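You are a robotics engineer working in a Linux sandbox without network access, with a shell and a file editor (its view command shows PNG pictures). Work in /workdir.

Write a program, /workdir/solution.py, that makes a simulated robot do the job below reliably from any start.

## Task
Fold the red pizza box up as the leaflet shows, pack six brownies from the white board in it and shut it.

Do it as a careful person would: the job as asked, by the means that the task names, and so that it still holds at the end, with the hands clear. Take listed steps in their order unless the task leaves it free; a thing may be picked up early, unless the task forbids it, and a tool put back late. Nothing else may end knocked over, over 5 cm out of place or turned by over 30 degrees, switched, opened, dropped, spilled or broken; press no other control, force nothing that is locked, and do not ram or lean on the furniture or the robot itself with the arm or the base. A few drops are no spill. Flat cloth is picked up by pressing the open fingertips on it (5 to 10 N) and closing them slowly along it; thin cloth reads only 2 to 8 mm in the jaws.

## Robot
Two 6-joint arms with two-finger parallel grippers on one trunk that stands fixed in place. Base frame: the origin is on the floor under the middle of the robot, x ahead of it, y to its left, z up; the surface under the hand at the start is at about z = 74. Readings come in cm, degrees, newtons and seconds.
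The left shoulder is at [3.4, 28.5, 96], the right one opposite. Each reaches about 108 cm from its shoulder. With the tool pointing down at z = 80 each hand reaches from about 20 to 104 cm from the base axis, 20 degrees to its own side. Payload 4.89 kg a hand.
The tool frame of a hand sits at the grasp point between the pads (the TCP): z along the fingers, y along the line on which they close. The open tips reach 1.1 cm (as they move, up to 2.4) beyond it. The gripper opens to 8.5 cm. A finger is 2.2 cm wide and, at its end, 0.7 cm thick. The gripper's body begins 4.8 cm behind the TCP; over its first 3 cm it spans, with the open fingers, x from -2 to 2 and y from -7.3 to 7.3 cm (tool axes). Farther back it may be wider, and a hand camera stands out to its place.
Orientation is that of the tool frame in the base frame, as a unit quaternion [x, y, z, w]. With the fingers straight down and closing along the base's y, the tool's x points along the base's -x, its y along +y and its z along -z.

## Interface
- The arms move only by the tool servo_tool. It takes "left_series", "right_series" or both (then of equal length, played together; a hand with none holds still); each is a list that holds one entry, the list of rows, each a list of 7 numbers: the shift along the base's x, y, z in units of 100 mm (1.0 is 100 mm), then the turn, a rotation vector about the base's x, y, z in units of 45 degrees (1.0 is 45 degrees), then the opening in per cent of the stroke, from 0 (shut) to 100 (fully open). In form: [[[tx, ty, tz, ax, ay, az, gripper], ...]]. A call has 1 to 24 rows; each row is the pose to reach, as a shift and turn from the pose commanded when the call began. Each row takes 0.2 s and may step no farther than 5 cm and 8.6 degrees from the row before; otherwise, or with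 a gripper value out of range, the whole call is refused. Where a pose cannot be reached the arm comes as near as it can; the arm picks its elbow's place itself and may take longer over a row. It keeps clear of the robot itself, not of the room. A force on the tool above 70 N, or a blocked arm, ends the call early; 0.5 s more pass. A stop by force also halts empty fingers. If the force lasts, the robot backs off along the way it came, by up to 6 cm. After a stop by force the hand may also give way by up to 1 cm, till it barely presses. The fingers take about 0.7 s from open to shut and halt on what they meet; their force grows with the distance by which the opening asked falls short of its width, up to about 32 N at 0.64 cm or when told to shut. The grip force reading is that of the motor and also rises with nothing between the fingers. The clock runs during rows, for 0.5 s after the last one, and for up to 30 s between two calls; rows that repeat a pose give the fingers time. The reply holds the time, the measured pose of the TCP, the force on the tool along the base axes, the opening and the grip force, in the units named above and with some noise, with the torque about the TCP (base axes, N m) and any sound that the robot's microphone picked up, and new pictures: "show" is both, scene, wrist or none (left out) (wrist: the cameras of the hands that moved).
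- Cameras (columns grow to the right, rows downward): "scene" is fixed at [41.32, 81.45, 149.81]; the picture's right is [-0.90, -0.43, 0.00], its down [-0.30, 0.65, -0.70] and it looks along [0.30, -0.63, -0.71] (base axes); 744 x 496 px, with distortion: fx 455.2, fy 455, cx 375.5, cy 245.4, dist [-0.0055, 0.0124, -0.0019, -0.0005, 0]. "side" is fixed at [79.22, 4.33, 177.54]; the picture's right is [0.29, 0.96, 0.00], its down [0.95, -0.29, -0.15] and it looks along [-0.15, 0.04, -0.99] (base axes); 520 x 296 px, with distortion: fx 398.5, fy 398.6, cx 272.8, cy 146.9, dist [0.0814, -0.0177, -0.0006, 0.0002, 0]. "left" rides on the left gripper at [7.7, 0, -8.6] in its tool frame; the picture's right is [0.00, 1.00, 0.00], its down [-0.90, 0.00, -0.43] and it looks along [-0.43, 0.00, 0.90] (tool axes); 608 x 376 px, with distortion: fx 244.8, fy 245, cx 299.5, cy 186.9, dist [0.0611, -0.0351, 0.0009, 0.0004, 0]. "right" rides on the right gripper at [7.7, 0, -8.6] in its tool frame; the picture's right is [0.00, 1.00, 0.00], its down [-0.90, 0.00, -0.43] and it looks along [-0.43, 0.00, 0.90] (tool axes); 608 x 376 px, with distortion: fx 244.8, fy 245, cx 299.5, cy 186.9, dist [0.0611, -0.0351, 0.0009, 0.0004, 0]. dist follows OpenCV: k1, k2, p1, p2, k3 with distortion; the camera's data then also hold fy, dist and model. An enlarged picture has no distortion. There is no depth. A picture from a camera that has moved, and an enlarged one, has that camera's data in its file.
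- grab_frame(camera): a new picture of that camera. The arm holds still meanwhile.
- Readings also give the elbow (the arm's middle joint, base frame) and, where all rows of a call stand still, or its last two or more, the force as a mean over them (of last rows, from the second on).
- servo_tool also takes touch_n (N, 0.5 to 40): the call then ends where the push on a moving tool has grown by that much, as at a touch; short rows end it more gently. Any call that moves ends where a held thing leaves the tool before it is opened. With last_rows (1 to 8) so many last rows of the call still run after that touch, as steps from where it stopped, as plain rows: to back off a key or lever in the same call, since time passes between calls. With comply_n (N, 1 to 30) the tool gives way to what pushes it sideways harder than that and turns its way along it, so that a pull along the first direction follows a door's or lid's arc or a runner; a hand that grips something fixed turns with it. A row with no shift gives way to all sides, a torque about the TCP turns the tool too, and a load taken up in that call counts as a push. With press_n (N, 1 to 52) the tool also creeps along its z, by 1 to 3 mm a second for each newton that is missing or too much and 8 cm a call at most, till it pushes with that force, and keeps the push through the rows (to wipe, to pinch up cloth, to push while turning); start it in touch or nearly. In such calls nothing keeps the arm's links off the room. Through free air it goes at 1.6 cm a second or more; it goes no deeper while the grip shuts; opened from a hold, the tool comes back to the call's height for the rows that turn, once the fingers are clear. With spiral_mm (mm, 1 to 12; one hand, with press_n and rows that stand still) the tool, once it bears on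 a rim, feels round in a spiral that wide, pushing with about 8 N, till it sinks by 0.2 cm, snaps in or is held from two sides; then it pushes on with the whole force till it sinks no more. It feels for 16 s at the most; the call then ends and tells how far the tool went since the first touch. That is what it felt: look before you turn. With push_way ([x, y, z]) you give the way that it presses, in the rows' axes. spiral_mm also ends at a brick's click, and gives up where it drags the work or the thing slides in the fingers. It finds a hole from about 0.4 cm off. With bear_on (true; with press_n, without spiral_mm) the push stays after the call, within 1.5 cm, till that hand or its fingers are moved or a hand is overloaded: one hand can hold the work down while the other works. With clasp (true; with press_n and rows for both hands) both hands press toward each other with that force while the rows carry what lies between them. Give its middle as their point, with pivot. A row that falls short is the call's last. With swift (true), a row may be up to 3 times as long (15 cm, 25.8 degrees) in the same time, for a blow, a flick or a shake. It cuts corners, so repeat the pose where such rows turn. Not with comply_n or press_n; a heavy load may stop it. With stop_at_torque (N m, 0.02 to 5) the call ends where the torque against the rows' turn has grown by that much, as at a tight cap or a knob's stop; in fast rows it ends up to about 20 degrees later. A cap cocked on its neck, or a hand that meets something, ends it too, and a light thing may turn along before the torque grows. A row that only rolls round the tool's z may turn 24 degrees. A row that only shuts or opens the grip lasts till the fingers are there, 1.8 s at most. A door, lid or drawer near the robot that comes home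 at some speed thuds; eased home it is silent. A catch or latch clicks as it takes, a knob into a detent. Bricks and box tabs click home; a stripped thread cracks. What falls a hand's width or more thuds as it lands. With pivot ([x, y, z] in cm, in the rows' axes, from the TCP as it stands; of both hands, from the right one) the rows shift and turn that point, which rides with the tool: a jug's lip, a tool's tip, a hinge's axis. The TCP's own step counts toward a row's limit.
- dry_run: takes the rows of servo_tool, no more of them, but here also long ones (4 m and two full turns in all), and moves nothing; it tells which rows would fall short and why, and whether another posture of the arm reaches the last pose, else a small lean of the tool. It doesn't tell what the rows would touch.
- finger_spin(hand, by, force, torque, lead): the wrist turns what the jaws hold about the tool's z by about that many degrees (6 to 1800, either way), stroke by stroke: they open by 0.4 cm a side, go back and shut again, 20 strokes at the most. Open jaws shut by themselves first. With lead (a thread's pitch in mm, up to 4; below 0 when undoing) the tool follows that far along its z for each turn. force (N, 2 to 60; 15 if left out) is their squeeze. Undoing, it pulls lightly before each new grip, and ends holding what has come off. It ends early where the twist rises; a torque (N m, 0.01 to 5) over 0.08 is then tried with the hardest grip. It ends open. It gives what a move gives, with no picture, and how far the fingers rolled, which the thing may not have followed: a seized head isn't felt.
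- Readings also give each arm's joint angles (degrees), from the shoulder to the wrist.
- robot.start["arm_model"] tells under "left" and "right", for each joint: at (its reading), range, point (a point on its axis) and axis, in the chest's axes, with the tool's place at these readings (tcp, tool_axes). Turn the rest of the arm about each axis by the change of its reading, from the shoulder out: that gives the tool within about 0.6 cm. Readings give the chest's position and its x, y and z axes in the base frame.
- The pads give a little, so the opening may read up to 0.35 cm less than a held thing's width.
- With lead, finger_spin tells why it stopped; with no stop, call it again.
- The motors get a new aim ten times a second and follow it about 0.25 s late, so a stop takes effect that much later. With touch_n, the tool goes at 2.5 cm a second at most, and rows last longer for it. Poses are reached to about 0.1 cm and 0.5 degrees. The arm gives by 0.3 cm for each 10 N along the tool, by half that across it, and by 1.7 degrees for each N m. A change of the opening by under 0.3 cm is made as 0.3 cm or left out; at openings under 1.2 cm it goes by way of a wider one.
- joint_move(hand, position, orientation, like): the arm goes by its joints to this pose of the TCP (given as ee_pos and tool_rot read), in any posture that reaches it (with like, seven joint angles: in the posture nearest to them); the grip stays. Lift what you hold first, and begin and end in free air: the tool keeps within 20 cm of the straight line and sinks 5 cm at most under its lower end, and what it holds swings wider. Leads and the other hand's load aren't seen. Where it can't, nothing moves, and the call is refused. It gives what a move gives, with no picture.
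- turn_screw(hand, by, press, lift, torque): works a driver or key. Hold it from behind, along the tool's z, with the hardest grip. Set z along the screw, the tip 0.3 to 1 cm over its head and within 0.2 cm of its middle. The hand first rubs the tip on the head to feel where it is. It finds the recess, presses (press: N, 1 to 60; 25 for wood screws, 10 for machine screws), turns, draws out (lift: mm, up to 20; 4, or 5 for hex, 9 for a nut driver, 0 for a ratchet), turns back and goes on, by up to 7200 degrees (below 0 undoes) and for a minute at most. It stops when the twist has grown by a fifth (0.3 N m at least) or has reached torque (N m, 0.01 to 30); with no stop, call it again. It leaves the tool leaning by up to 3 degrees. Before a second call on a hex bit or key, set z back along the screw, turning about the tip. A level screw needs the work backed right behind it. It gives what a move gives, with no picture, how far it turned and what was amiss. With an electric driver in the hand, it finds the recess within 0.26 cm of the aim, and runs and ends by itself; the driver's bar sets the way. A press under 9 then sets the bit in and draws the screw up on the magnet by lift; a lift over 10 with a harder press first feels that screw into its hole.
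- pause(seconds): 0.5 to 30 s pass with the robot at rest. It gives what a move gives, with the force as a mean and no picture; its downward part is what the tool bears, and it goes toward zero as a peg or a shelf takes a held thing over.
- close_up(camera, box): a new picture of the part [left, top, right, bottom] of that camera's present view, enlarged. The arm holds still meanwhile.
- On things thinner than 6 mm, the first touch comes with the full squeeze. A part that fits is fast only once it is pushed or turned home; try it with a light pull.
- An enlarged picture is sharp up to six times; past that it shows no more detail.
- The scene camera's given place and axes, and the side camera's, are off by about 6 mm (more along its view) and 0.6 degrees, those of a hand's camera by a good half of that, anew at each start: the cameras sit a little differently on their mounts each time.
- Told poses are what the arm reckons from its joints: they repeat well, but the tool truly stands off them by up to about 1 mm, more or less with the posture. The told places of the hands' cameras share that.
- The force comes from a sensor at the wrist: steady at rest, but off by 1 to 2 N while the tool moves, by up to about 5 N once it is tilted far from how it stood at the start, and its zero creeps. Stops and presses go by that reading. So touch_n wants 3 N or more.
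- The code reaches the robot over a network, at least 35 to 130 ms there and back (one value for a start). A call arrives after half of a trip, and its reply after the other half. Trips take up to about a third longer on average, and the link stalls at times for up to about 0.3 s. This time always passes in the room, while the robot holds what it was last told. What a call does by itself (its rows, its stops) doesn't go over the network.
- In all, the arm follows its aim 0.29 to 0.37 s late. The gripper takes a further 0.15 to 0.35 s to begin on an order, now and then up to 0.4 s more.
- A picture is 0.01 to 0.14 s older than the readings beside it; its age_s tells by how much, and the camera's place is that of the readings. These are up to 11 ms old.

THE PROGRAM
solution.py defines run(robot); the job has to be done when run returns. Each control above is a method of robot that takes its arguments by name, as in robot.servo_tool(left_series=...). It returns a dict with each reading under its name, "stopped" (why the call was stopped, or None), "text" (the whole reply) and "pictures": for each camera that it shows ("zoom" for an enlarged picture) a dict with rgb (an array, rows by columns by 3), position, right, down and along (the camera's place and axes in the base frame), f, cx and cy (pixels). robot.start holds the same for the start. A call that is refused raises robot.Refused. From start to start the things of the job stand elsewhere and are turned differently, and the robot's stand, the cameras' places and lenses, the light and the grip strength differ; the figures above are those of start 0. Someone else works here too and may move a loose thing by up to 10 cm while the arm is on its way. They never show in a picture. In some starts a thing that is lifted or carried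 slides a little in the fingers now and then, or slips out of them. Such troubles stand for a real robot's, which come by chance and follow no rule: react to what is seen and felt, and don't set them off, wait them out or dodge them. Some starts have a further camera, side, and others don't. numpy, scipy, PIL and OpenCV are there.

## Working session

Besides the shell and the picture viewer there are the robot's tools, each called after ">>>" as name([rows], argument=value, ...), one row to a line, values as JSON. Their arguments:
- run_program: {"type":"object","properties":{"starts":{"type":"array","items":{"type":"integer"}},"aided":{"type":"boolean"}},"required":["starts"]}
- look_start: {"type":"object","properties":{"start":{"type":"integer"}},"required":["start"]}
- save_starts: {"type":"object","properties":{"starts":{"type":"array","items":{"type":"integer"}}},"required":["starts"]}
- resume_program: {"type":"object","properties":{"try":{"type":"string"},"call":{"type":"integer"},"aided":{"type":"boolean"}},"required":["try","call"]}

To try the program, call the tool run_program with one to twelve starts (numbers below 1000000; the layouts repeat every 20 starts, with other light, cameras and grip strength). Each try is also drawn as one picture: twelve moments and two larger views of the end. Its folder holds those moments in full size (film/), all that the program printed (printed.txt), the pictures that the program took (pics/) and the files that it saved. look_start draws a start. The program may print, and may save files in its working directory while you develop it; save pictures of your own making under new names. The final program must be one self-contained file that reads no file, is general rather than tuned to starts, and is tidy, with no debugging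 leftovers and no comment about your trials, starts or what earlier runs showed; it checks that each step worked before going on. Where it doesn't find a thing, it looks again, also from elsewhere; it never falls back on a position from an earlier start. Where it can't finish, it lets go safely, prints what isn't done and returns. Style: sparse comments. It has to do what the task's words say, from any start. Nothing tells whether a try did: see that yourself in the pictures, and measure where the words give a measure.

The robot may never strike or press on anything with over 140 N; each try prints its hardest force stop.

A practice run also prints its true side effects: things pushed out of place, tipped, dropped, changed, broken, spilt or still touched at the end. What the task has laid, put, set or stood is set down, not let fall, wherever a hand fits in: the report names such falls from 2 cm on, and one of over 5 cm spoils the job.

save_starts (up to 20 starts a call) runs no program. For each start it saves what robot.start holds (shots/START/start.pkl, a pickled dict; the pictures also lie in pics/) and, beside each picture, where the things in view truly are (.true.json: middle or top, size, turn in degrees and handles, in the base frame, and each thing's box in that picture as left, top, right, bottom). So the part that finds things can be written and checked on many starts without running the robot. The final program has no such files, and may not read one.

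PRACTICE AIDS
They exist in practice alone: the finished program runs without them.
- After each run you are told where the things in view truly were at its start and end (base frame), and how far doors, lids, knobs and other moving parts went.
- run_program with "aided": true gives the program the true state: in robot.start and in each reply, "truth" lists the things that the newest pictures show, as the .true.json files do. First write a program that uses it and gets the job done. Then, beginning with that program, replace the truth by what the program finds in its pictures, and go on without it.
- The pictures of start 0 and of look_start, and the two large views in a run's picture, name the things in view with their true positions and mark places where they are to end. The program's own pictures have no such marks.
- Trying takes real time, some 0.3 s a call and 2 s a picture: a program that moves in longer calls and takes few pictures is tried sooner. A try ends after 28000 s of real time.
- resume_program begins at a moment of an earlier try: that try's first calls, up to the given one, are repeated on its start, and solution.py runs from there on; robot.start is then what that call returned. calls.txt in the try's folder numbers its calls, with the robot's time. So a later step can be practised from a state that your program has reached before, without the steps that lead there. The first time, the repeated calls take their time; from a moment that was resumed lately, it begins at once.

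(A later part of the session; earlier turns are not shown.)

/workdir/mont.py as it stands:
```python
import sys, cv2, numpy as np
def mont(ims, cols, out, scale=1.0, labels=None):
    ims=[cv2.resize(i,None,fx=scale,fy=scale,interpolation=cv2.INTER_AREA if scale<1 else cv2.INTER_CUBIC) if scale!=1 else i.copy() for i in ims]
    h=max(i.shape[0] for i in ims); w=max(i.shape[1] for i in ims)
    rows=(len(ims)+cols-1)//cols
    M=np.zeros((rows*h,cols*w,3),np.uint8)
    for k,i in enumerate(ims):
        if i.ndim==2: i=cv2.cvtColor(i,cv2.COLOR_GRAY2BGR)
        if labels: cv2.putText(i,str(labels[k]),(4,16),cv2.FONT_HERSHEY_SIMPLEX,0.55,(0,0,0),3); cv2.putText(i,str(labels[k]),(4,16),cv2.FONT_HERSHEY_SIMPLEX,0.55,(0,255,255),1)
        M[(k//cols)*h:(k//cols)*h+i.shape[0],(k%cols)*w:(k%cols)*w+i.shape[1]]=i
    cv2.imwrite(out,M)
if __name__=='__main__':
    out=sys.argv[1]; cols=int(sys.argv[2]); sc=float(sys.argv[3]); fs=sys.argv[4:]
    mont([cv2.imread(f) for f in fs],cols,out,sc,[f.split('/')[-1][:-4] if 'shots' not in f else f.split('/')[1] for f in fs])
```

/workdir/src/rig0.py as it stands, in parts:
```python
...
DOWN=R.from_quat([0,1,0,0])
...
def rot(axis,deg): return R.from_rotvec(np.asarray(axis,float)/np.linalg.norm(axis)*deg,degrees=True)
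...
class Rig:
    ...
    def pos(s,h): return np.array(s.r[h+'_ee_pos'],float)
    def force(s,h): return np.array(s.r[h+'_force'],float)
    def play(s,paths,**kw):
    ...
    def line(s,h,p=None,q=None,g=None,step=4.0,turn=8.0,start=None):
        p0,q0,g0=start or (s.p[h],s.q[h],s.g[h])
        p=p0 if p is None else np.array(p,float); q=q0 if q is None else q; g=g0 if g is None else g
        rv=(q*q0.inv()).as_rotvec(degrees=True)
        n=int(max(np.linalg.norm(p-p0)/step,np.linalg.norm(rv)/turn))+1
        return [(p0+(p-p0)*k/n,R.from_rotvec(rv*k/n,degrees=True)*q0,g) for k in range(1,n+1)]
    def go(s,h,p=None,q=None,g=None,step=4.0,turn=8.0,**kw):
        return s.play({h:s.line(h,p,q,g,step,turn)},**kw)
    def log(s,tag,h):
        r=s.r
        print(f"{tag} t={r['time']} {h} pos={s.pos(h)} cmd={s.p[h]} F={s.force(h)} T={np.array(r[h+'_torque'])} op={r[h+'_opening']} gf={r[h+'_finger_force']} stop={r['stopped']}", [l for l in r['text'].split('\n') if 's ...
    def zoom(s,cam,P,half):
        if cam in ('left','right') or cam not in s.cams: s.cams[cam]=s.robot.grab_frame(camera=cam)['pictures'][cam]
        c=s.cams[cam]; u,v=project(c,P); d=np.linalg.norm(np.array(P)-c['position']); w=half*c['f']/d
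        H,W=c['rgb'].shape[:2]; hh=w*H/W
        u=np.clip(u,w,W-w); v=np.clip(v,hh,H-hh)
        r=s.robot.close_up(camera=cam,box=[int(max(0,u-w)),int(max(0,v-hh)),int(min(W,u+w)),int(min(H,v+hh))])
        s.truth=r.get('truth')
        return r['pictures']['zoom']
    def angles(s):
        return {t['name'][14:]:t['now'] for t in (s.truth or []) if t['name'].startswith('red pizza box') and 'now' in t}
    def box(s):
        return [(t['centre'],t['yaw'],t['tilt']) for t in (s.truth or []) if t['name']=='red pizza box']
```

```bash
cd /workdir; d=$(ls -d runs/*/ | tail -1); cat $d/printed.txt | grep -v "^right_\|^chest\|elbow\|joint" ; python3 mont.py v/a.png 3 1 $d/pics/*zoom.png
```

```text
a t=3.6 left pos=[54.   10.05 92.02] cmd=[54. 10. 92.] F=[ 0.4 -0.3  0.5] T=[0.06 0.06 0.03] op=0.0 gf=27.5 stop=None []
a t=3.6 right pos=[ 52.01 -14.04  95.03] cmd=[ 52. -14.  95.] F=[-2.1  0.6  1.2] T=[-0.22 -0.08 -0.32] op=8.53 gf=0.1 stop=None []
time: 23.4
left_ee_pos: [54.99, -3.52, 76.39]
left_tool_rot: [-0.002, 1.0, -0.001, 0.003]
left_force: [-0.3, 0.3, 0.9]
left_torque: [-0.04, -0.05, 0.03]
left_opening: 0.0
left_finger_force: 24.9
stopped in row 16 (left hand): the force on the tool changed by as much as was asked; the commanded pose now lies on the row's line, as far along as the tool got
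table t=23.4 left pos=[54.99 -3.52 76.39] cmd=[54.99 -3.52 76.39] F=[-0.3  0.3  0.9] T=[-0.04 -0.05  0.03] op=0.0 gf=24.9 stop=stopped in row 16 (left hand): the force on the tool changed by as much as was asked; the commanded pose now lies on the row's line, as far along as the tool got []
still t=24.3 left pos=[54.99 -3.52 76.39] cmd=[54.99 -3.52 76.39] F=[-0.1  0.2  0.5] T=[-0.01 -0.02  0.02] op=0.0 gf=25.3 stop=None []
up .1 t=25.2 left pos=[54.99 -3.52 76.49] cmd=[54.99 -3.52 76.49] F=[0.  0.3 0.3] T=[-0.05  0.    0.02] op=0.0 gf=25.2 stop=None []
up .1 t=26.1 left pos=[54.97 -3.54 76.58] cmd=[54.99 -3.52 76.59] F=[-0.1  0.2  0.4] T=[ 0.   -0.01  0.01] op=0.0 gf=24.9 stop=None []
up .1 t=27.0 left pos=[54.98 -3.55 76.68] cmd=[54.99 -3.52 76.69] F=[ 0.1 -0.1 -0.2] T=[0.03 0.   0.  ] op=0.0 gf=25.1 stop=None []
card t=31.8 left pos=[62.02 10.02 76.69] cmd=[62.02 10.02 76.69] F=[ 0.1 -0.3  0.9] T=[0.03 0.01 0.02] op=0.0 gf=24.7 stop=stopped in row 9 (left hand): the force on the tool changed by as much as was asked; the commanded pose now lies on the row's line, as far along as the tool got []
still t=32.7 left pos=[62.02 10.02 76.69] cmd=[62.02 10.02 76.69] F=[ 0.1 -0.2  0.3] T=[0.03 0.01 0.01] op=0.0 gf=24.9 stop=None []
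up .1 t=33.6 left pos=[62.02 10.03 76.78] cmd=[62.02 10.02 76.79] F=[-0.3  0.   0.3] T=[ 0.02 -0.03  0.02] op=0.0 gf=25.6 stop=None []
up .1 t=34.8 left pos=[62.02 10.05 76.87] cmd=[62.02 10.02 76.89] F=[-0.2 -0.1  0. ] T=[ 0.03 -0.01  0.01] op=0.0 gf=25.2 stop=None []
press t=35.7 left pos=[62.   10.03 76.67] cmd=[62.   10.03 76.67] F=[-1.4  0.4  4.5] T=[ 0.04 -0.01  0.03] op=0.0 gf=25.3 stop=None []
 [-0.001, 1.0, 0.0, 0.001]
drag t=37.4 left pos=[61.25  9.99 76.66] cmd=[61.25  9.99 76.66] F=[4.2 0.1 8.9] T=[ 0.09  0.02 -0.01] op=0.0 gf=24.5 stop=None []
drag t=39.1 left pos=[60.31  9.97 76.67] cmd=[60.31  9.97 76.67] F=[ 4.3 -0.6  8.5] T=[ 0.04  0.   -0.02] op=0.0 gf=25.0 stop=None []
drag t=40.8 left pos=[59.25  9.98 76.67] cmd=[59.25  9.98 76.67] F=[ 4.  -0.7  8.8] T=[ 0.05 -0.04 -0.02] op=0.0 gf=24.4 stop=None []
[([67.1, 15.3, 74.1], 5.0, 0)]
```

View /workdir/v/a.png

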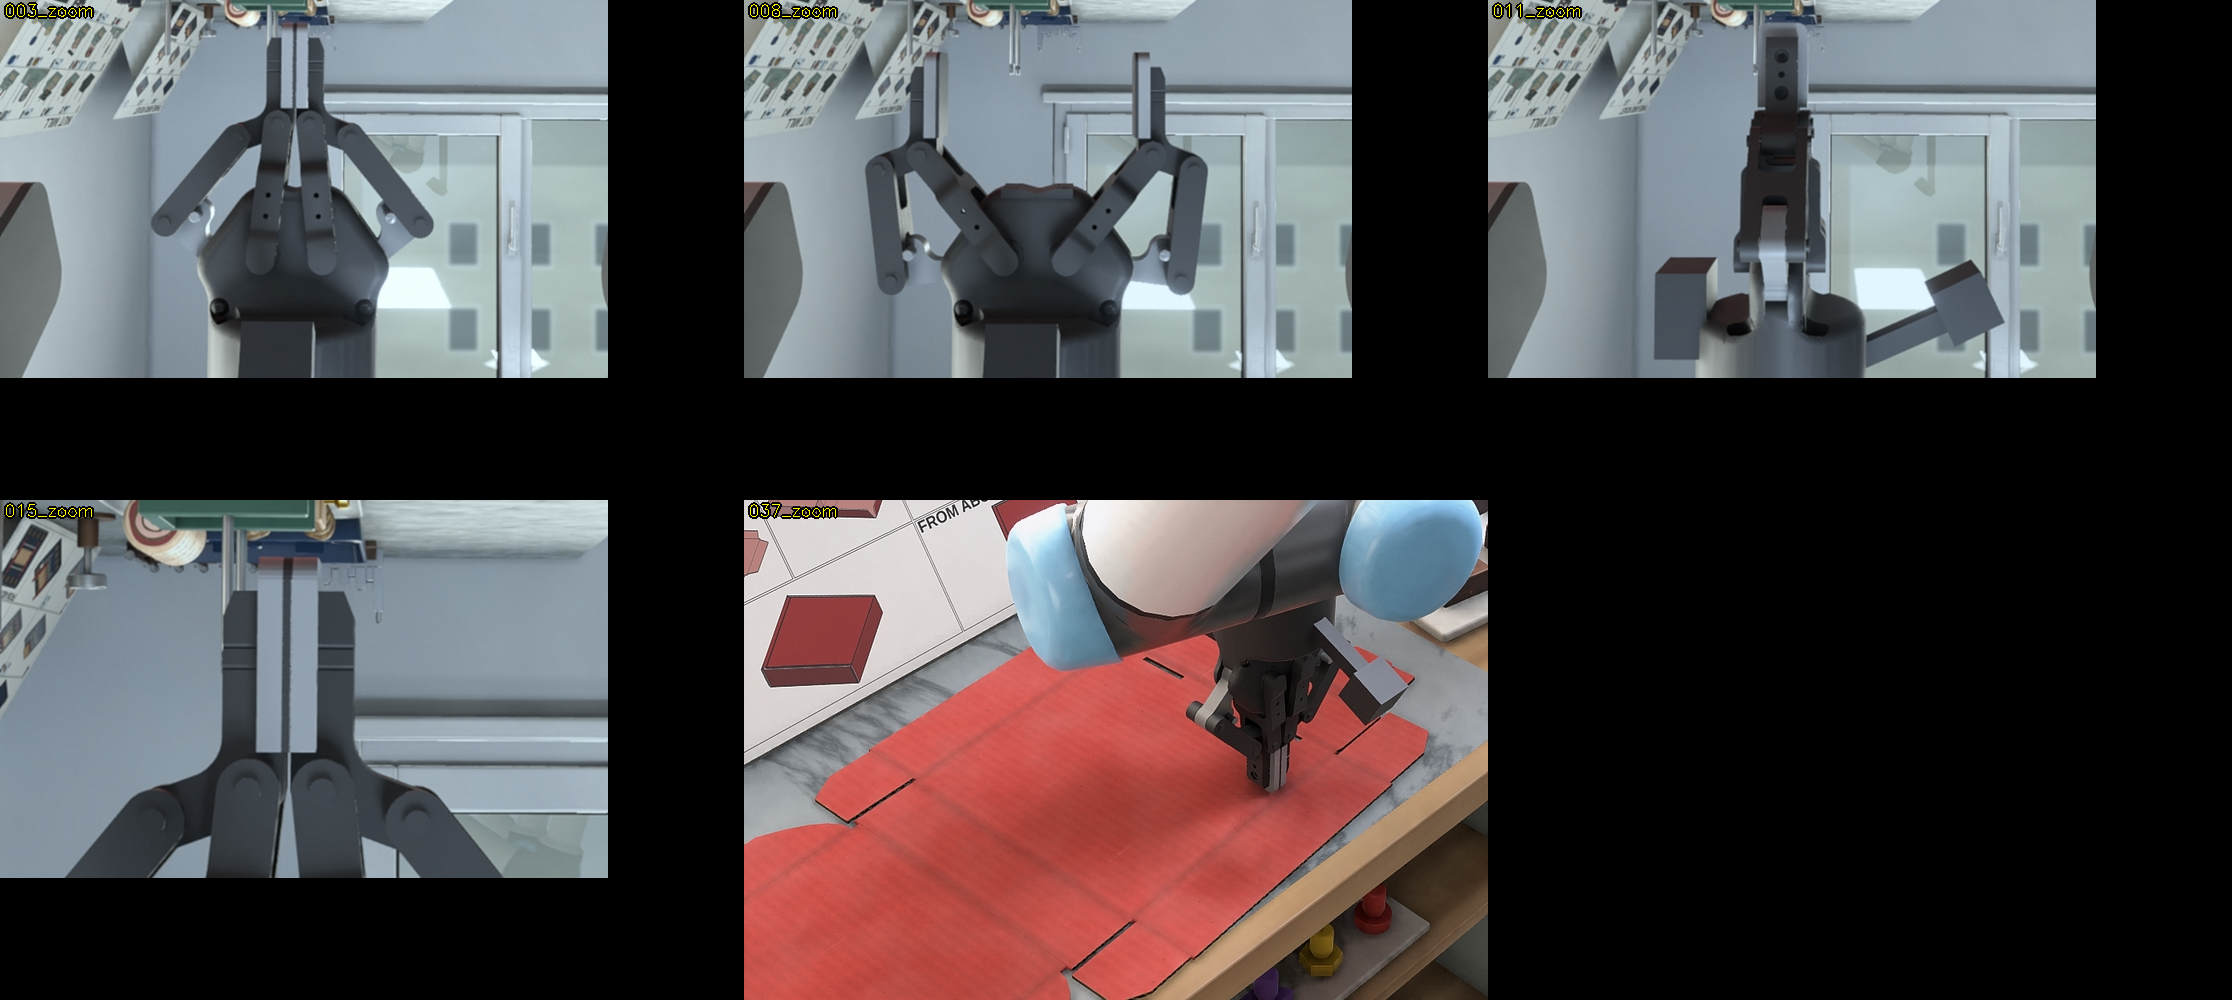

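```bash
cd /workdir; cat >> src/rig0.py <<'EOF'
class Frame:
    def __init__(s,c,yaw):
        s.c=np.array([c[0],c[1],74.0]); s.yaw=yaw; s.R=rot(Z,yaw); s.U=s.R.apply([1,0,0]); s.V=s.R.apply([0,1,0])
    def at(s,u,v,z=0): return s.c+u*s.U+v*s.V+z*Z
    def loc(s,p): return s.R.inv().apply(np.asarray(p)-s.c)
    def vec(s,p): return s.R.inv().apply(np.asarray(p))
def tcp(tip,q,off=(0,0,2.4)): return np.asarray(tip)-q.apply(off)
EOF
cat > src/e2.py <<'EOF'
def run(robot):
    g=Rig(robot)
    B=Frame([68.6,15.7],7.3)
    qr=B.R*rot([1,0,0],35)*rot(Z,90)*DOWN
    ql=B.R*rot([1,0,0],0)*rot(Z,-90)*DOWN
    g.play({'left':g.line('left',B.at(-15.8,5,12),ql,0),'right':g.line('right',tcp(B.at(-3,-6,8),qr),qr,0)})
    g.log('a','left'); g.log('a','right')
    g.go('right',tcp(B.at(-3,-6,1.5),qr))
    g.go('right',tcp(B.at(-3,-6,-0.5),qr),step=0.3,touch_n=5); g.log('touch','right')
    g.go('right',g.p['right']-[0,0,0.5]); g.log('hold','right')
    g.go('left',tcp(B.at(-15.8,5,1),ql))
    g.go('left',tcp(B.at(-15.8,5,-0.5),ql),step=0.2,touch_n=3); g.log('table','left')
    z0=g.p['left'][2]
    g.go('left',g.p['left']+[0,0,0.05])
    g.go('left',g.p['left']+B.U*1.5,step=0.1,touch_n=4); g.log('edge','left'); print(B.loc(g.pos('left')))
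    p0=g.p['left'].copy(); L=4.8
    def pt(a,sq): a=np.radians(a); return p0+B.U*(L-(L-sq)*np.cos(a))+Z*(L-sq)*np.sin(a)
    for a in [0,5,10,20,30,45,60,75,90,105,120]:
        g.go('left',pt(a,0.06),step=0.3); g.go('left')
        g.zoom('scene',B.at(-8,0,2),16)
        print(a,'F',B.vec(g.force('left')),'p',B.loc(g.pos('left')),'FR',B.vec(g.force('right')),g.angles(),g.box())
    g.go('left',g.p['left']+Z*5-B.U*3)
    g.zoom('scene',B.at(-8,0,2),16); print(g.angles())
    robot.pause(seconds=10)
    g.zoom('scene',B.at(-8,0,2),16); print(g.angles())
EOF
cat src/rig0.py src/e2.py > solution.py
```

```text
(no output)
```

>>> run_program(starts=[4], aided=true)

```text
start 4: the program ran to its end; ended at 54 s after 45 calls; force stops 0; side effects: cake box is still touched; picture: runs/006_start4/film.png
truly, at the start (base frame, cm): red pizza box middle [68.6, 15.7, 74.1], turned 7.0 degrees; brownie middle [71.5, -24.5, 76.2], turned 86.0 degrees; red pizza box inside top [68.5, 15.9, 74.3], turned 7.0 degrees; brownie middle [64.7, -15.4, 76.2], turned 79.0 degrees; brownie middle [63.5, -23.3, 76.2], turned 76.0 degrees; brownie middle [80.5, -17.8, 76.2], turned 84.0 degrees; brownie middle [72.6, -16.6, 76.2], turned 83.0 degrees; brownie middle [79.4, -25.7, 76.2], turned 77.0 degrees; skinning box right clip middle [56.7, -42.5, 74.6], turned to 0.0 degrees (shut 0.0, open 90.0); skinning box front clip middle [67.0, -35.1, 74.6], turned to 0.0 degrees (shut 0.0, open 90.0); red pizza box left side middle [56.6, 14.2, 74.1], turned to 0.0 degrees (shut 90.0, open 0.0); skinning box lid middle [67.0, -42.5, 75.7], turned -180.0 degrees; white board middle [72.0, -20.6, 74.5], turned -99.0 degrees; red pizza box left back ear middle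 [55.0, 26.6, 74.1], turned to 0.0 degrees (shut 90.0, open 0.0); red pizza box left front ear middle [58.2, 1.6, 74.1], turned to -0.0 degrees (shut 90.0, open 0.0); skinning box back clip middle [67.0, -49.9, 74.6], turned to 0.0 degrees (shut 0.0, open 90.0)
truly, at the end (base frame, cm): red pizza box middle [69.0, 15.8, 74.1], turned 7.0 degrees; brownie middle [71.5, -24.5, 76.2], turned 86.0 degrees; red pizza box inside top [69.0, 15.9, 74.3], turned 7.0 degrees; brownie middle [64.7, -15.4, 76.2], turned 79.0 degrees; brownie middle [63.5, -23.3, 76.2], turned 76.0 degrees; brownie middle [80.5, -17.8, 76.2], turned 84.0 degrees; brownie middle [72.6, -16.6, 76.2], turned 83.0 degrees; brownie middle [79.4, -25.7, 76.2], turned 77.0 degrees; red pizza box front wall middle [70.5, 3.3, 74.1], turned to 0.0 degrees (shut 90.0, open 0.0); red pizza box wall top middle [70.9, 0.6, 74.2], turned to -0.0 degrees (shut 90.0, open 0.0); red pizza box left front ear middle [58.6, 1.7, 74.2], turned to 0.0 degrees (shut 90.0, open 0.0); red pizza box inner wall middle [71.2, -2.1, 74.2], turned to -0.0 degrees (shut 90.0, open 0.0); red pizza box left side middle [57.0, 14.3, 74.1], turned to 0.0 degrees (shut 90.0, open 0.0); red pizza box left back ear middle [55.5, 26.7, 74.2], turned to 0.1 degrees (shut 90.0, open 0.0); red pizza box right front ear middle [82.5, 4.6, 74.1], turned to 0.0 degrees (shut 90.0, open 0.0); red pizza box right side middle [81.0, 17.2, 74.1], turned to 0.0 degrees (shut 90.0, open 0.0)
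truly, parts that move: skinning box right clip turns from 0 (shut) to 90 (open) degrees: 0 at the start, 0 to 0 on the way, 0 at the end; skinning box front clip turns from 0 (shut) to 90 (open) degrees: 0 at the start, 0 to 0 on the way, 0 at the end; red pizza box left side turns from 90 (shut) to 0 (open) degrees: 0 at the start, 0 to 0 on the way, 0 at the end; red pizza box left back ear turns from 90 (shut) to 0 (open) degrees: 0 at the start, 0 to 0.1 on the way, 0.1 at the end; red pizza box left front ear turns from 90 (shut) to 0 (open) degrees: -0 at the start, -0 to -0 on the way, 0 at the end; skinning box back clip turns from 0 (shut) to 90 (open) degrees: 0 at the start, 0 to 0 on the way, 0 at the end; red pizza box front wall turns from 90 (shut) to 0 (open) degrees: -0 at the start, -0 to -0 on the way, 0 at the end; red pizza box wall top turns from 90 (shut) to 0 (open) degrees: -0 at the start, -0 to -0 on the way, -0 at the end
ll': 0.0} [([69.0, 15.8, 74.1], 7.0, 0)]
20 F [-0.27  0.24 -0.6 ] p [-14.24   5.05   4.  ] FR [-1.28  0.26  0.9 ] {'front wall': 0.0, 'left side': -0.0, 'left back ear': 0.1, 'wall top': -0.0, 'left front ear': 0.0, 'inner wall': -0.0, 'right front ear': 0.0, 'back wall': 0.0} [([69.0, 15.8, 74.1], 7.0, 0)]
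30 F [-0.28  0.14 -0.5 ] p [-13.81   5.03   4.79] FR [-1.21  0.76  1.3 ] {'front wall': 0.0, 'left side': -0.0, 'wall top': -0.0, 'left back ear': 0.1, 'left front ear': 0.0, 'inner wall': -0.0, 'right front ear': 0.0, 'back wall': 0.0} [([69.0, 15.8, 74.1], 7.0, 0)]
45 F [-0.3   0.04 -0.5 ] p [-13.06   5.01   5.76] FR [-1.41  0.79  1.1 ] {'front wall': 0.0, 'left side': 0.0, 'wall top': -0.0, 'left back ear': 0.1, 'left front ear': 0.0, 'inner wall': -0.0, 'back wall': 0.0, 'right front ear': 0.0} [([69.0, 15.8, 74.1], 7.0, 0)]
60 F [-0.93 -0.18 -0.5 ] p [-12.09   5.01   6.48] FR [-0.85  0.41  1.4 ] {'front wall': 0.0, 'left side': 0.0, 'wall top': -0.0, 'left back ear': 0.1, 'left front ear': 0.0, 'inner wall': -0.0, 'back wall': 0.0, 'right front ear': 0.0} [([69.0, 15.8, 74.1], 7.0, 0)]
75 F [-0.65 -0.32 -0.3 ] p [-10.95   5.02   7.  ] FR [-1.15  0.45  0.2 ] {'front wall': 0.0, 'left side': 0.0, 'wall top': -0.0, 'left back ear': 0.1, 'left front ear': 0.0, 'inner wall': -0.0, 'back wall': 0.0, 'right front ear': 0.0} [([69.0, 15.8, 74.1], 7.0, 0)]
90 F [-0.95  0.42  0.2 ] p [-9.71  5.01  7.11] FR [-1.01  0.73  0.6 ] {'front wall': 0.0, 'left side': 0.0, 'wall top': -0.0, 'left back ear': 0.1, 'left front ear': 0.0, 'inner wall': -0.0, 'back wall': 0.0, 'right front ear': 0.0} [([69.0, 15.8, 74.1], 7.0, 0)]
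105 F [-0.91  0.02  0.1 ] p [-8.57  5.03  7.03] FR [-0.84  0.51  0.  ] {'front wall': 0.0, 'wall top': -0.0, 'left side': 0.0, 'left front ear': 0.0, 'left back ear': 0.1, 'inner wall': -0.0, 'back wall': 0.0, 'right front ear': 0.0} [([69.0, 15.8, 74.1], 7.0, 0)]
120 F [-0.45 -0.35  0.1 ] p [-7.39  5.02  6.49] FR [-1.33  0.67  0.2 ] {'front wall': 0.0, 'wall top': -0.0, 'left side': 0.0, 'left front ear': 0.0, 'left back ear': 0.1, 'inner wall': -0.0, 'back wall': 0.0, 'right front ear': 0.0} [([69.0, 15.8, 74.1], 7.0, 0)]
{'front wall': 0.0, 'wall top': -0.0, 'left front ear': 0.0, 'inner wall': -0.0, 'left side': 0.0, 'left back ear': 0.1, 'right front ear': 0.0, 'right side': 0.0}
{'front wall': 0.0, 'wall top': -0.0, 'left front ear': 0.0, 'inner wall': -0.0, 'left side': 0.0, 'left back ear': 0.1, 'right front ear': 0.0, 'right side': 0.0}
```

```bash
cd /workdir; d=$(ls -d runs/*/ | tail -1); cat $d/printed.txt | cut -c1-300 ; python3 mont.py v/a.png 4 0.6 $d/pics/*zoom.png
```

```text
a t=3.3 left pos=[52.28 18.73 86.01] cmd=[52.29 18.65 86.  ] F=[ 0.3 -0.2  0.2] T=[0.03 0.03 0.02] op=0.0 gf=27.6 stop=None []
a t=3.3 right pos=[66.52  8.02 84.  ] cmd=[66.56  8.   83.97] F=[-2.7  0.8  0.2] T=[-0.1  -0.29 -0.24] op=0.0 gf=28.5 stop=None []
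touch t=6.0 right pos=[66.58  8.02 76.85] cmd=[66.58  8.02 76.85] F=[-1.6  0.8  1.3] T=[-0.13 -0.13 -0.13] op=0.0 gf=25.0 stop=stopped in row 5 (right hand): the force on the tool changed by as much as was asked; the commanded pose now lies on the row's line, as far along as the tool got []
hold t=6.9 right pos=[66.58  8.01 76.82] cmd=[66.58  8.02 76.35] F=[-4.3  0.  10.4] T=[-0.11 -0.08 -0.14] op=0.0 gf=24.7 stop=None []
table t=10.4 left pos=[52.29 18.7  76.4 ] cmd=[52.29 18.7  76.4 ] F=[ 0.2 -0.2  0.8] T=[ 0.02 -0.02  0.03] op=0.0 gf=27.2 stop=stopped in row 8 (left hand): the force on the tool changed by as much as was asked; the commanded pose now lies on the row's line, as far along as the tool got []
edge t=14.9 left pos=[53.61 18.86 76.62] cmd=[53.61 18.86 76.62] F=[-0.2  0.1  3.2] T=[ 0.03 -0.11  0.  ] op=0.0 gf=28.2 stop=stopped in row 15 (left hand): the force on the tool changed by as much as was asked; the commanded pose now lies on the row's line, as far along as the tool got []
[-14.47   5.04   2.62]
0 F [-1.69  0.22  4.1 ] p [-14.46   5.04   2.61] FR [-0.97  0.33  0.6 ] {'left side': -0.0, 'front wall': 0.0, 'left back ear': 0.1, 'wall top': -0.0, 'left front ear': 0.0, 'inner wall': -0.0, 'right front ear': 0.0, 'back wall': 0.0} [([69.0, 15.8, 74.1], 7.0, 0)]
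5 F [-0.34 -0.26 -0.5 ] p [-14.46   5.04   2.82] FR [-1.13  0.65  1.1 ] {'left side': -0.0, 'front wall': 0.0, 'left back ear': 0.1, 'wall top': -0.0, 'left front ear': 0.0, 'inner wall': -0.0, 'right front ear': 0.0, 'back wall': 0.0} [([69.0, 15.8, 74.1], 7.0, 0)]
10 F [-0.06  0.31 -0.6 ] p [-14.48   5.03   3.22] FR [-1.41 -0.02  1.3 ] {'left side': -0.0, 'front wall': 0.0, 'left back ear': 0.1, 'wall top': -0.0, 'left front ear': 0.0, 'inner wall': -0.0, 'right front ear': 0.0, 'back wall': 0.0} [([69.0, 15.8, 74.1], 7.0, 0)]
20 F [-0.27  0.24 -0.6 ] p [-14.24   5.05   4.  ] FR [-1.28  0.26  0.9 ] {'front wall': 0.0, 'left side': -0.0, 'left back ear': 0.1, 'wall top': -0.0, 'left front ear': 0.0, 'inner wall': -0.0, 'right front ear': 0.0, 'back wall': 0.0} [([69.0, 15.8, 74.1], 7.0, 0)]
30 F [-0.28  0.14 -0.5 ] p [-13.81   5.03   4.79] FR [-1.21  0.76  1.3 ] {'front wall': 0.0, 'left side': -0.0, 'wall top': -0.0, 'left back ear': 0.1, 'left front ear': 0.0, 'inner wall': -0.0, 'right front ear': 0.0, 'back wall': 0.0} [([69.0, 15.8, 74.1], 7.0, 0)]
45 F [-0.3   0.04 -0.5 ] p [-13.06   5.01   5.76] FR [-1.41  0.79  1.1 ] {'front wall': 0.0, 'left side': 0.0, 'wall top': -0.0, 'left back ear': 0.1, 'left front ear': 0.0, 'inner wall': -0.0, 'back wall': 0.0, 'right front ear': 0.0} [([69.0, 15.8, 74.1], 7.0, 0)]
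60 F [-0.93 -0.18 -0.5 ] p [-12.09   5.01   6.48] FR [-0.85  0.41  1.4 ] {'front wall': 0.0, 'left side': 0.0, 'wall top': -0.0, 'left back ear': 0.1, 'left front ear': 0.0, 'inner wall': -0.0, 'back wall': 0.0, 'right front ear': 0.0} [([69.0, 15.8, 74.1], 7.0, 0)]
75 F [-0.65 -0.32 -0.3 ] p [-10.95   5.02   7.  ] FR [-1.15  0.45  0.2 ] {'front wall': 0.0, 'left side': 0.0, 'wall top': -0.0, 'left back ear': 0.1, 'left front ear': 0.0, 'inner wall': -0.0, 'back wall': 0.0, 'right front ear': 0.0} [([69.0, 15.8, 74.1], 7.0, 0)]
90 F [-0.95  0.42  0.2 ] p [-9.71  5.01  7.11] FR [-1.01  0.73  0.6 ] {'front wall': 0.0, 'left side': 0.0, 'wall top': -0.0, 'left back ear': 0.1, 'left front ear': 0.0, 'inner wall': -0.0, 'back wall': 0.0, 'right front ear': 0.0} [([69.0, 15.8, 74.1], 7.0, 0)]
105 F [-0.91  0.02  0.1 ] p [-8.57  5.03  7.03] FR [-0.84  0.51  0.  ] {'front wall': 0.0, 'wall top': -0.0, 'left side': 0.0, 'left front ear': 0.0, 'left back ear': 0.1, 'inner wall': -0.0, 'back wall': 0.0, 'right front ear': 0.0} [([69.0, 15.8, 74.1], 7.0, 0)]
120 F [-0.45 -0.35  0.1 ] p [-7.39  5.02  6.49] FR [-1.33  0.67  0.2 ] {'front wall': 0.0, 'wall top': -0.0, 'left side': 0.0, 'left front ear': 0.0, 'left back ear': 0.1, 'inner wall': -0.0, 'back wall': 0.0, 'right front ear': 0.0} [([69.0, 15.8, 74.1], 7.0, 0)]
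{'front wall': 0.0, 'wall top': -0.0, 'left front ear': 0.0, 'inner wall': -0.0, 'left side': 0.0, 'left back ear': 0.1, 'right front ear': 0.0, 'right side': 0.0}
{'front wall': 0.0, 'wall top': -0.0, 'left front ear': 0.0, 'inner wall': -0.0, 'left side': 0.0, 'left back ear': 0.1, 'right front ear': 0.0, 'right side': 0.0}
```

View /workdir/v/a.png

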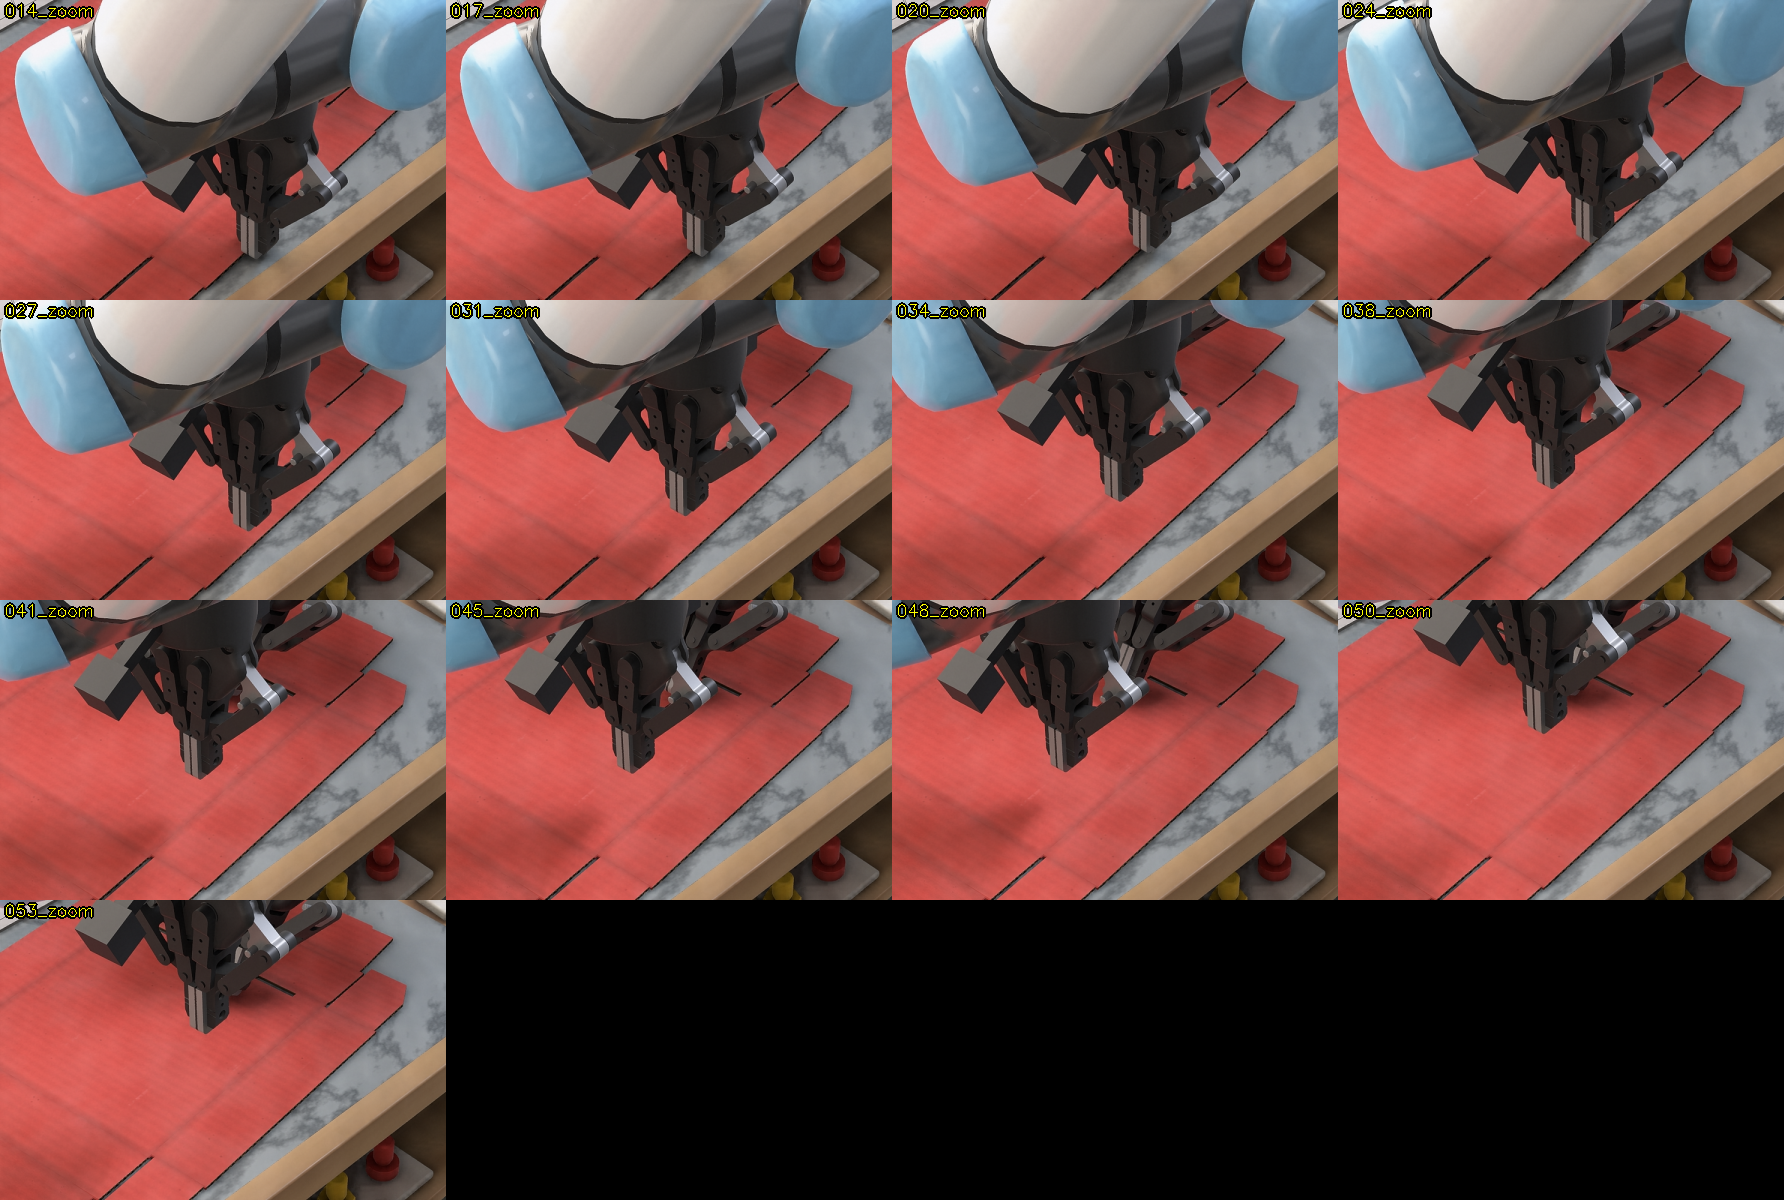

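```bash
cd /workdir; cat > src/e3.py <<'EOF'
def run(robot):
    g=Rig(robot)
    B=Frame([68.6,15.7],7.3)
    qr=B.R*rot([1,0,0],35)*rot(Z,90)*DOWN
    ql=B.R*rot([1,0,0],0)*rot(Z,-90)*DOWN
    g.play({'left':g.line('left',B.at(-15.8,5,12),ql,0),'right':g.line('right',tcp(B.at(-3,-6,8),qr),qr,0)})
    g.go('right',tcp(B.at(-3,-6,1.5),qr))
    g.go('right',tcp(B.at(-3,-6,-0.5),qr),step=0.3,touch_n=5); g.log('touch','right')
    g.play({'right':g.line('right')*8},press_n=25,bear_on=True,push_way=[0,0,-1]); g.log('hold','right')
    f=open('log.txt','w')
    def pr(tag): print(tag,'F',B.vec(g.force('left')),'p',B.loc(g.pos('left')),'cmd',B.loc(g.p['left']),'FRz',g.force('right')[2],file=f)
    for tilt in (0,-12,12):
        ql=B.R*rot([0,1,0],tilt)*rot(Z,-90)*DOWN
        off=(0,0.7,2.4)
        g.go('left',tcp(B.at(-15.0,5,1),ql,off),ql)
        g.go('left',tcp(B.at(-15.0,5,-0.5),ql,off),step=0.2,touch_n=3); pr('table %d'%tilt)
        g.go('left',g.p['left']+[0,0,0.02]+B.U*0.3)
        for k in range(8):
            g.play({'left':g.line('left',g.p['left']+B.U*0.1)*3}); pr('in')
            if B.vec(g.force('left'))[0]<-8: break
        for k in range(6):
            g.play({'left':g.line('left',g.p['left']+Z*0.12+B.U*0.015*k)*3}); pr('up')
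        g.zoom('scene',B.at(-14,5,0),6); print(g.angles().get('left side'),g.box(),file=f)
        g.go('left',g.p['left']+Z*1-B.U*2)
    f.close()
EOF
cat src/rig0.py src/e3.py > solution.py
```

```text
(no output)
```

>>> run_program(starts=[4], aided=true)

```text
start 4: the program ran to its end; ended at 80 s after 61 calls; force stops 0; side effects: cake box is still touched; picture: runs/007_start4/film.png
truly, at the start (base frame, cm): red pizza box middle [68.6, 15.7, 74.1], turned 7.0 degrees; brownie middle [71.5, -24.5, 76.2], turned 86.0 degrees; red pizza box inside top [68.5, 15.9, 74.3], turned 7.0 degrees; brownie middle [64.7, -15.4, 76.2], turned 79.0 degrees; brownie middle [63.5, -23.3, 76.2], turned 76.0 degrees; brownie middle [80.5, -17.8, 76.2], turned 84.0 degrees; brownie middle [72.6, -16.6, 76.2], turned 83.0 degrees; brownie middle [79.4, -25.7, 76.2], turned 77.0 degrees; skinning box right clip middle [56.7, -42.5, 74.6], turned to 0.0 degrees (shut 0.0, open 90.0); skinning box front clip middle [67.0, -35.1, 74.6], turned to 0.0 degrees (shut 0.0, open 90.0); red pizza box left side middle [56.6, 14.2, 74.1], turned to 0.0 degrees (shut 90.0, open 0.0); skinning box lid middle [67.0, -42.5, 75.7], turned -180.0 degrees; white board middle [72.0, -20.6, 74.5], turned -99.0 degrees; red pizza box left back ear middle [55.0, 26.6, 74.1], turned to 0.0 degrees (shut 90.0, open 0.0); red pizza box left front ear middle [58.2, 1.6, 74.1], turned to -0.0 degrees (shut 90.0, open 0.0); skinning box back clip middle [67.0, -49.9, 74.6], turned to 0.0 degrees (shut 0.0, open 90.0)
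truly, at the end (base frame, cm): red pizza box middle [68.9, 15.7, 74.1], turned 6.0 degrees; brownie middle [71.5, -24.5, 76.2], turned 86.0 degrees; red pizza box inside top [68.9, 15.9, 74.3], turned 6.0 degrees; brownie middle [64.7, -15.4, 76.2], turned 79.0 degrees; brownie middle [63.5, -23.3, 76.2], turned 76.0 degrees; brownie middle [80.5, -17.8, 76.2], turned 84.0 degrees; brownie middle [72.6, -16.6, 76.2], turned 83.0 degrees; brownie middle [79.4, -25.7, 76.2], turned 77.0 degrees; red pizza box front wall middle [70.3, 3.2, 74.1], turned to 0.0 degrees (shut 90.0, open 0.0); red pizza box left side middle [56.9, 14.4, 74.2], turned to 0.3 degrees (shut 90.0, open 0.0); red pizza box wall top middle [70.6, 0.5, 74.2], turned to -0.0 degrees (shut 90.0, open 0.0); red pizza box left back ear middle [55.6, 26.8, 74.2], turned to 0.0 degrees (shut 90.0, open 0.0); red pizza box left front ear middle [58.4, 1.7, 74.2], turned to 0.0 degrees (shut 90.0, open 0.0); red pizza box inner wall middle [70.9, -2.2, 74.2], turned to -0.0 degrees (shut 90.0, open 0.0); red pizza box right front ear middle [82.3, 4.4, 74.2], turned to 0.0 degrees (shut 90.0, open 0.0); red pizza box right side middle [80.9, 17.1, 74.2], turned to 0.0 degrees (shut 90.0, open 0.0)
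truly, parts that move: skinning box right clip turns from 0 (shut) to 90 (open) degrees: 0 at the start, 0 to 0 on the way, 0 at the end; skinning box front clip turns from 0 (shut) to 90 (open) degrees: 0 at the start, 0 to 0 on the way, 0 at the end; red pizza box left side turns from 90 (shut) to 0 (open) degrees: 0 at the start, 0 to 7.2 on the way, 0.3 at the end; red pizza box left back ear turns from 90 (shut) to 0 (open) degrees: 0 at the start, 0 to 0 on the way, 0 at the end; red pizza box left front ear turns from 90 (shut) to 0 (open) degrees: -0 at the start, -0 to -0 on the way, 0 at the end; skinning box back clip turns from 0 (shut) to 90 (open) degrees: 0 at the start, 0 to 0 on the way, 0 at the end; red pizza box front wall turns from 90 (shut) to 0 (open) degrees: -0 at the start, -0 to -0 on the way, 0 at the end; red pizza box wall top turns from 90 (shut) to 0 (open) degrees: -0 at the start, -0 to -0 on the way, -0 at the end
touch t=6.0 right pos=[66.58  8.02 76.85] cmd=[66.58  8.02 76.85] F=[-1.6  0.8  1.3] T=[-0.13 -0.13 -0.13] op=0.0 gf=25.0 stop=stopped in row 5 (right hand): the force on the tool changed by as much as was asked; the commanded pose now lies on the row's line, as far along as the tool got []
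hold t=8.3 right pos=[66.58  8.   76.8 ] cmd=[66.58  8.   76.8 ] F=[-8.1 -0.7 24.2] T=[-0.1   0.01 -0.15] op=0.0 gf=25.0 stop=None []
```

```bash
cd /workdir; d=$(ls -d runs/*/ | tail -1); cat $d/log.txt | cut -c1-300 ; python3 mont.py v/a.png 3 0.7 $d/pics/*zoom.png
```

```text
table 0 F [-0.19  0.12  0.5 ] p [-15.83   5.03   2.4 ] cmd [-15.83   5.03   2.4 ] FRz 25.4
in F [-0.32 -0.16  0.8 ] p [-15.35   5.     2.39] cmd [-15.43   5.03   2.42] FRz 25.4
in F [-1.12 -0.06  1.7 ] p [-15.27   4.98   2.4 ] cmd [-15.33   5.03   2.42] FRz 25.3
in F [-1.14 -1.06  1.6 ] p [-15.1    5.01   2.38] cmd [-15.23   5.03   2.42] FRz 25.3
in F [-2.57  0.43  1.9 ] p [-15.05   5.     2.39] cmd [-15.13   5.03   2.42] FRz 25.6
in F [-3.41  0.94  2.1 ] p [-15.03   5.     2.37] cmd [-15.03   5.03   2.42] FRz 25.0
in F [-6.72  1.87  2.6 ] p [-14.96   5.01   2.38] cmd [-14.93   5.03   2.42] FRz 25.1
in F [-7.01  1.91  3.  ] p [-14.92   5.03   2.38] cmd [-14.83   5.03   2.42] FRz 25.1
in F [-7.25  1.63  2.7 ] p [-14.81   5.04   2.38] cmd [-14.73   5.03   2.42] FRz 24.0
up F [-6.54  1.64  0.2 ] p [-14.78   5.05   2.38] cmd [-14.73   5.03   2.54] FRz 24.2
up F [-6.44  1.63 -1.1 ] p [-14.76   5.06   2.44] cmd [-14.71   5.03   2.66] FRz 23.8
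up F [-5.69  1.23 -1.5 ] p [-14.75   5.04   2.58] cmd [-14.68   5.03   2.78] FRz 24.1
up F [-5.66  1.43 -1.9 ] p [-14.73   5.06   2.69] cmd [-14.64   5.03   2.9 ] FRz 24.0
up F [-5.32  0.98 -2.1 ] p [-14.7    5.05   2.77] cmd [-14.58   5.03   3.02] FRz 23.8
up F [-6.78  2.99 -2.1 ] p [-14.65   5.05   2.86] cmd [-14.5    5.03   3.14] FRz 23.9
5.3 [([68.8, 15.7, 74.1], 7.0, 0)]
table -12 F [-0.51 -0.04  0.4 ] p [-16.07   4.96   2.41] cmd [-16.07   4.96   2.41] FRz 24.2
in F [-0.57  0.27  0.3 ] p [-15.69   4.98   2.43] cmd [-15.67   4.96   2.43] FRz 24.6
in F [-0.92 -0.08  0.5 ] p [-15.56   4.95   2.47] cmd [-15.57   4.96   2.43] FRz 23.9
in F [-0.75 -0.31  0.8 ] p [-15.44   4.96   2.43] cmd [-15.47   4.96   2.43] FRz 24.1
in F [-0.69  0.09  0.4 ] p [-15.35   4.92   2.45] cmd [-15.37   4.96   2.43] FRz 24.1
in F [-0.88  0.21  0.4 ] p [-15.27   4.95   2.44] cmd [-15.27   4.96   2.43] FRz 24.1
in F [-0.75 -0.31  0.3 ] p [-15.17   4.92   2.48] cmd [-15.17   4.96   2.43] FRz 24.1
in F [-1.67  1.12  2.7 ] p [-15.09   4.93   2.51] cmd [-15.07   4.96   2.43] FRz 24.2
in F [-2.26  0.49  2.7 ] p [-15.01   4.91   2.52] cmd [-14.97   4.96   2.43] FRz 24.2
up F [-0.69  0.09  0.5 ] p [-14.99   4.98   2.56] cmd [-14.97   4.96   2.55] FRz 24.3
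up F [-0.62 -0.12  0.2 ] p [-14.93   4.89   2.71] cmd [-14.95   4.96   2.67] FRz 24.4
up F [-0.81  0.    0.3 ] p [-14.93   4.96   2.76] cmd [-14.92   4.96   2.79] FRz 24.6
up F [-0.51 -0.04  0.5 ] p [-14.85   4.94   2.9 ] cmd [-14.88   4.96   2.91] FRz 24.1
up F [-0.3   0.04  0.  ] p [-14.85   4.98   3.06] cmd [-14.82   4.96   3.03] FRz 24.2
up F [-0.76 -0.41  0.  ] p [-14.74   4.97   3.19] cmd [-14.74   4.96   3.15] FRz 24.7
0.0 [([68.8, 15.7, 74.1], 7.0, 0)]
table 12 F [ 0.   0.  -0.1] p [-15.22   5.     2.42] cmd [-15.22   5.     2.42] FRz 24.6
in F [-0.47  0.26  0.3 ] p [-14.79   5.     2.41] cmd [-14.82   5.     2.44] FRz 24.1
in F [ 0.11  0.09 -0.2 ] p [-14.69   5.01   2.41] cmd [-14.72   5.     2.44] FRz 24.1
in F [ 0.25  0.37 -0.2 ] p [-14.59   4.98   2.45] cmd [-14.62   5.     2.44] FRz 24.4
in F [-0.07  0.21 -0.2 ] p [-14.49   4.96   2.41] cmd [-14.52   5.     2.44] FRz 24.3
in F [-0.48  0.16 -0.4 ] p [-14.38   4.94   2.44] cmd [-14.42   5.     2.44] FRz 24.5
in F [-2.13  0.68  0.7 ] p [-14.29   4.97   2.42] cmd [-14.32   5.     2.44] FRz 24.2
in F [-3.42  0.84 -0.3 ] p [-14.27   4.96   2.42] cmd [-14.22   5.     2.44] FRz 23.9
in F [-5.06 -0.96 -0.1 ] p [-14.24   4.99   2.4 ] cmd [-14.12   5.     2.44] FRz 24.1
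up F [-5.43 -0.72 -1.3 ] p [-14.21   5.01   2.47] cmd [-14.12   5.     2.56] FRz 24.2
up F [-5.21 -0.54 -1.7 ] p [-14.19   4.99   2.59] cmd [-14.1    5.     2.68] FRz 24.1
up F [-4.91 -0.58 -2.2 ] p [-14.2    5.     2.69] cmd [-14.07   5.     2.8 ] FRz 24.1
up F [-6.26  1.51 -2.6 ] p [-14.15   5.02   2.8 ] cmd [-14.03   5.     2.92] FRz 24.0
up F [-5.96  1.47 -2.9 ] p [-14.11   5.02   2.91] cmd [-13.97   5.     3.04] FRz 23.8
up F [-5.95  1.57 -3.4 ] p [-14.07   5.02   2.99] cmd [-13.89   5.     3.16] FRz 24.2
7.2 [([68.9, 15.7, 74.1], 6.0, 0)]
```

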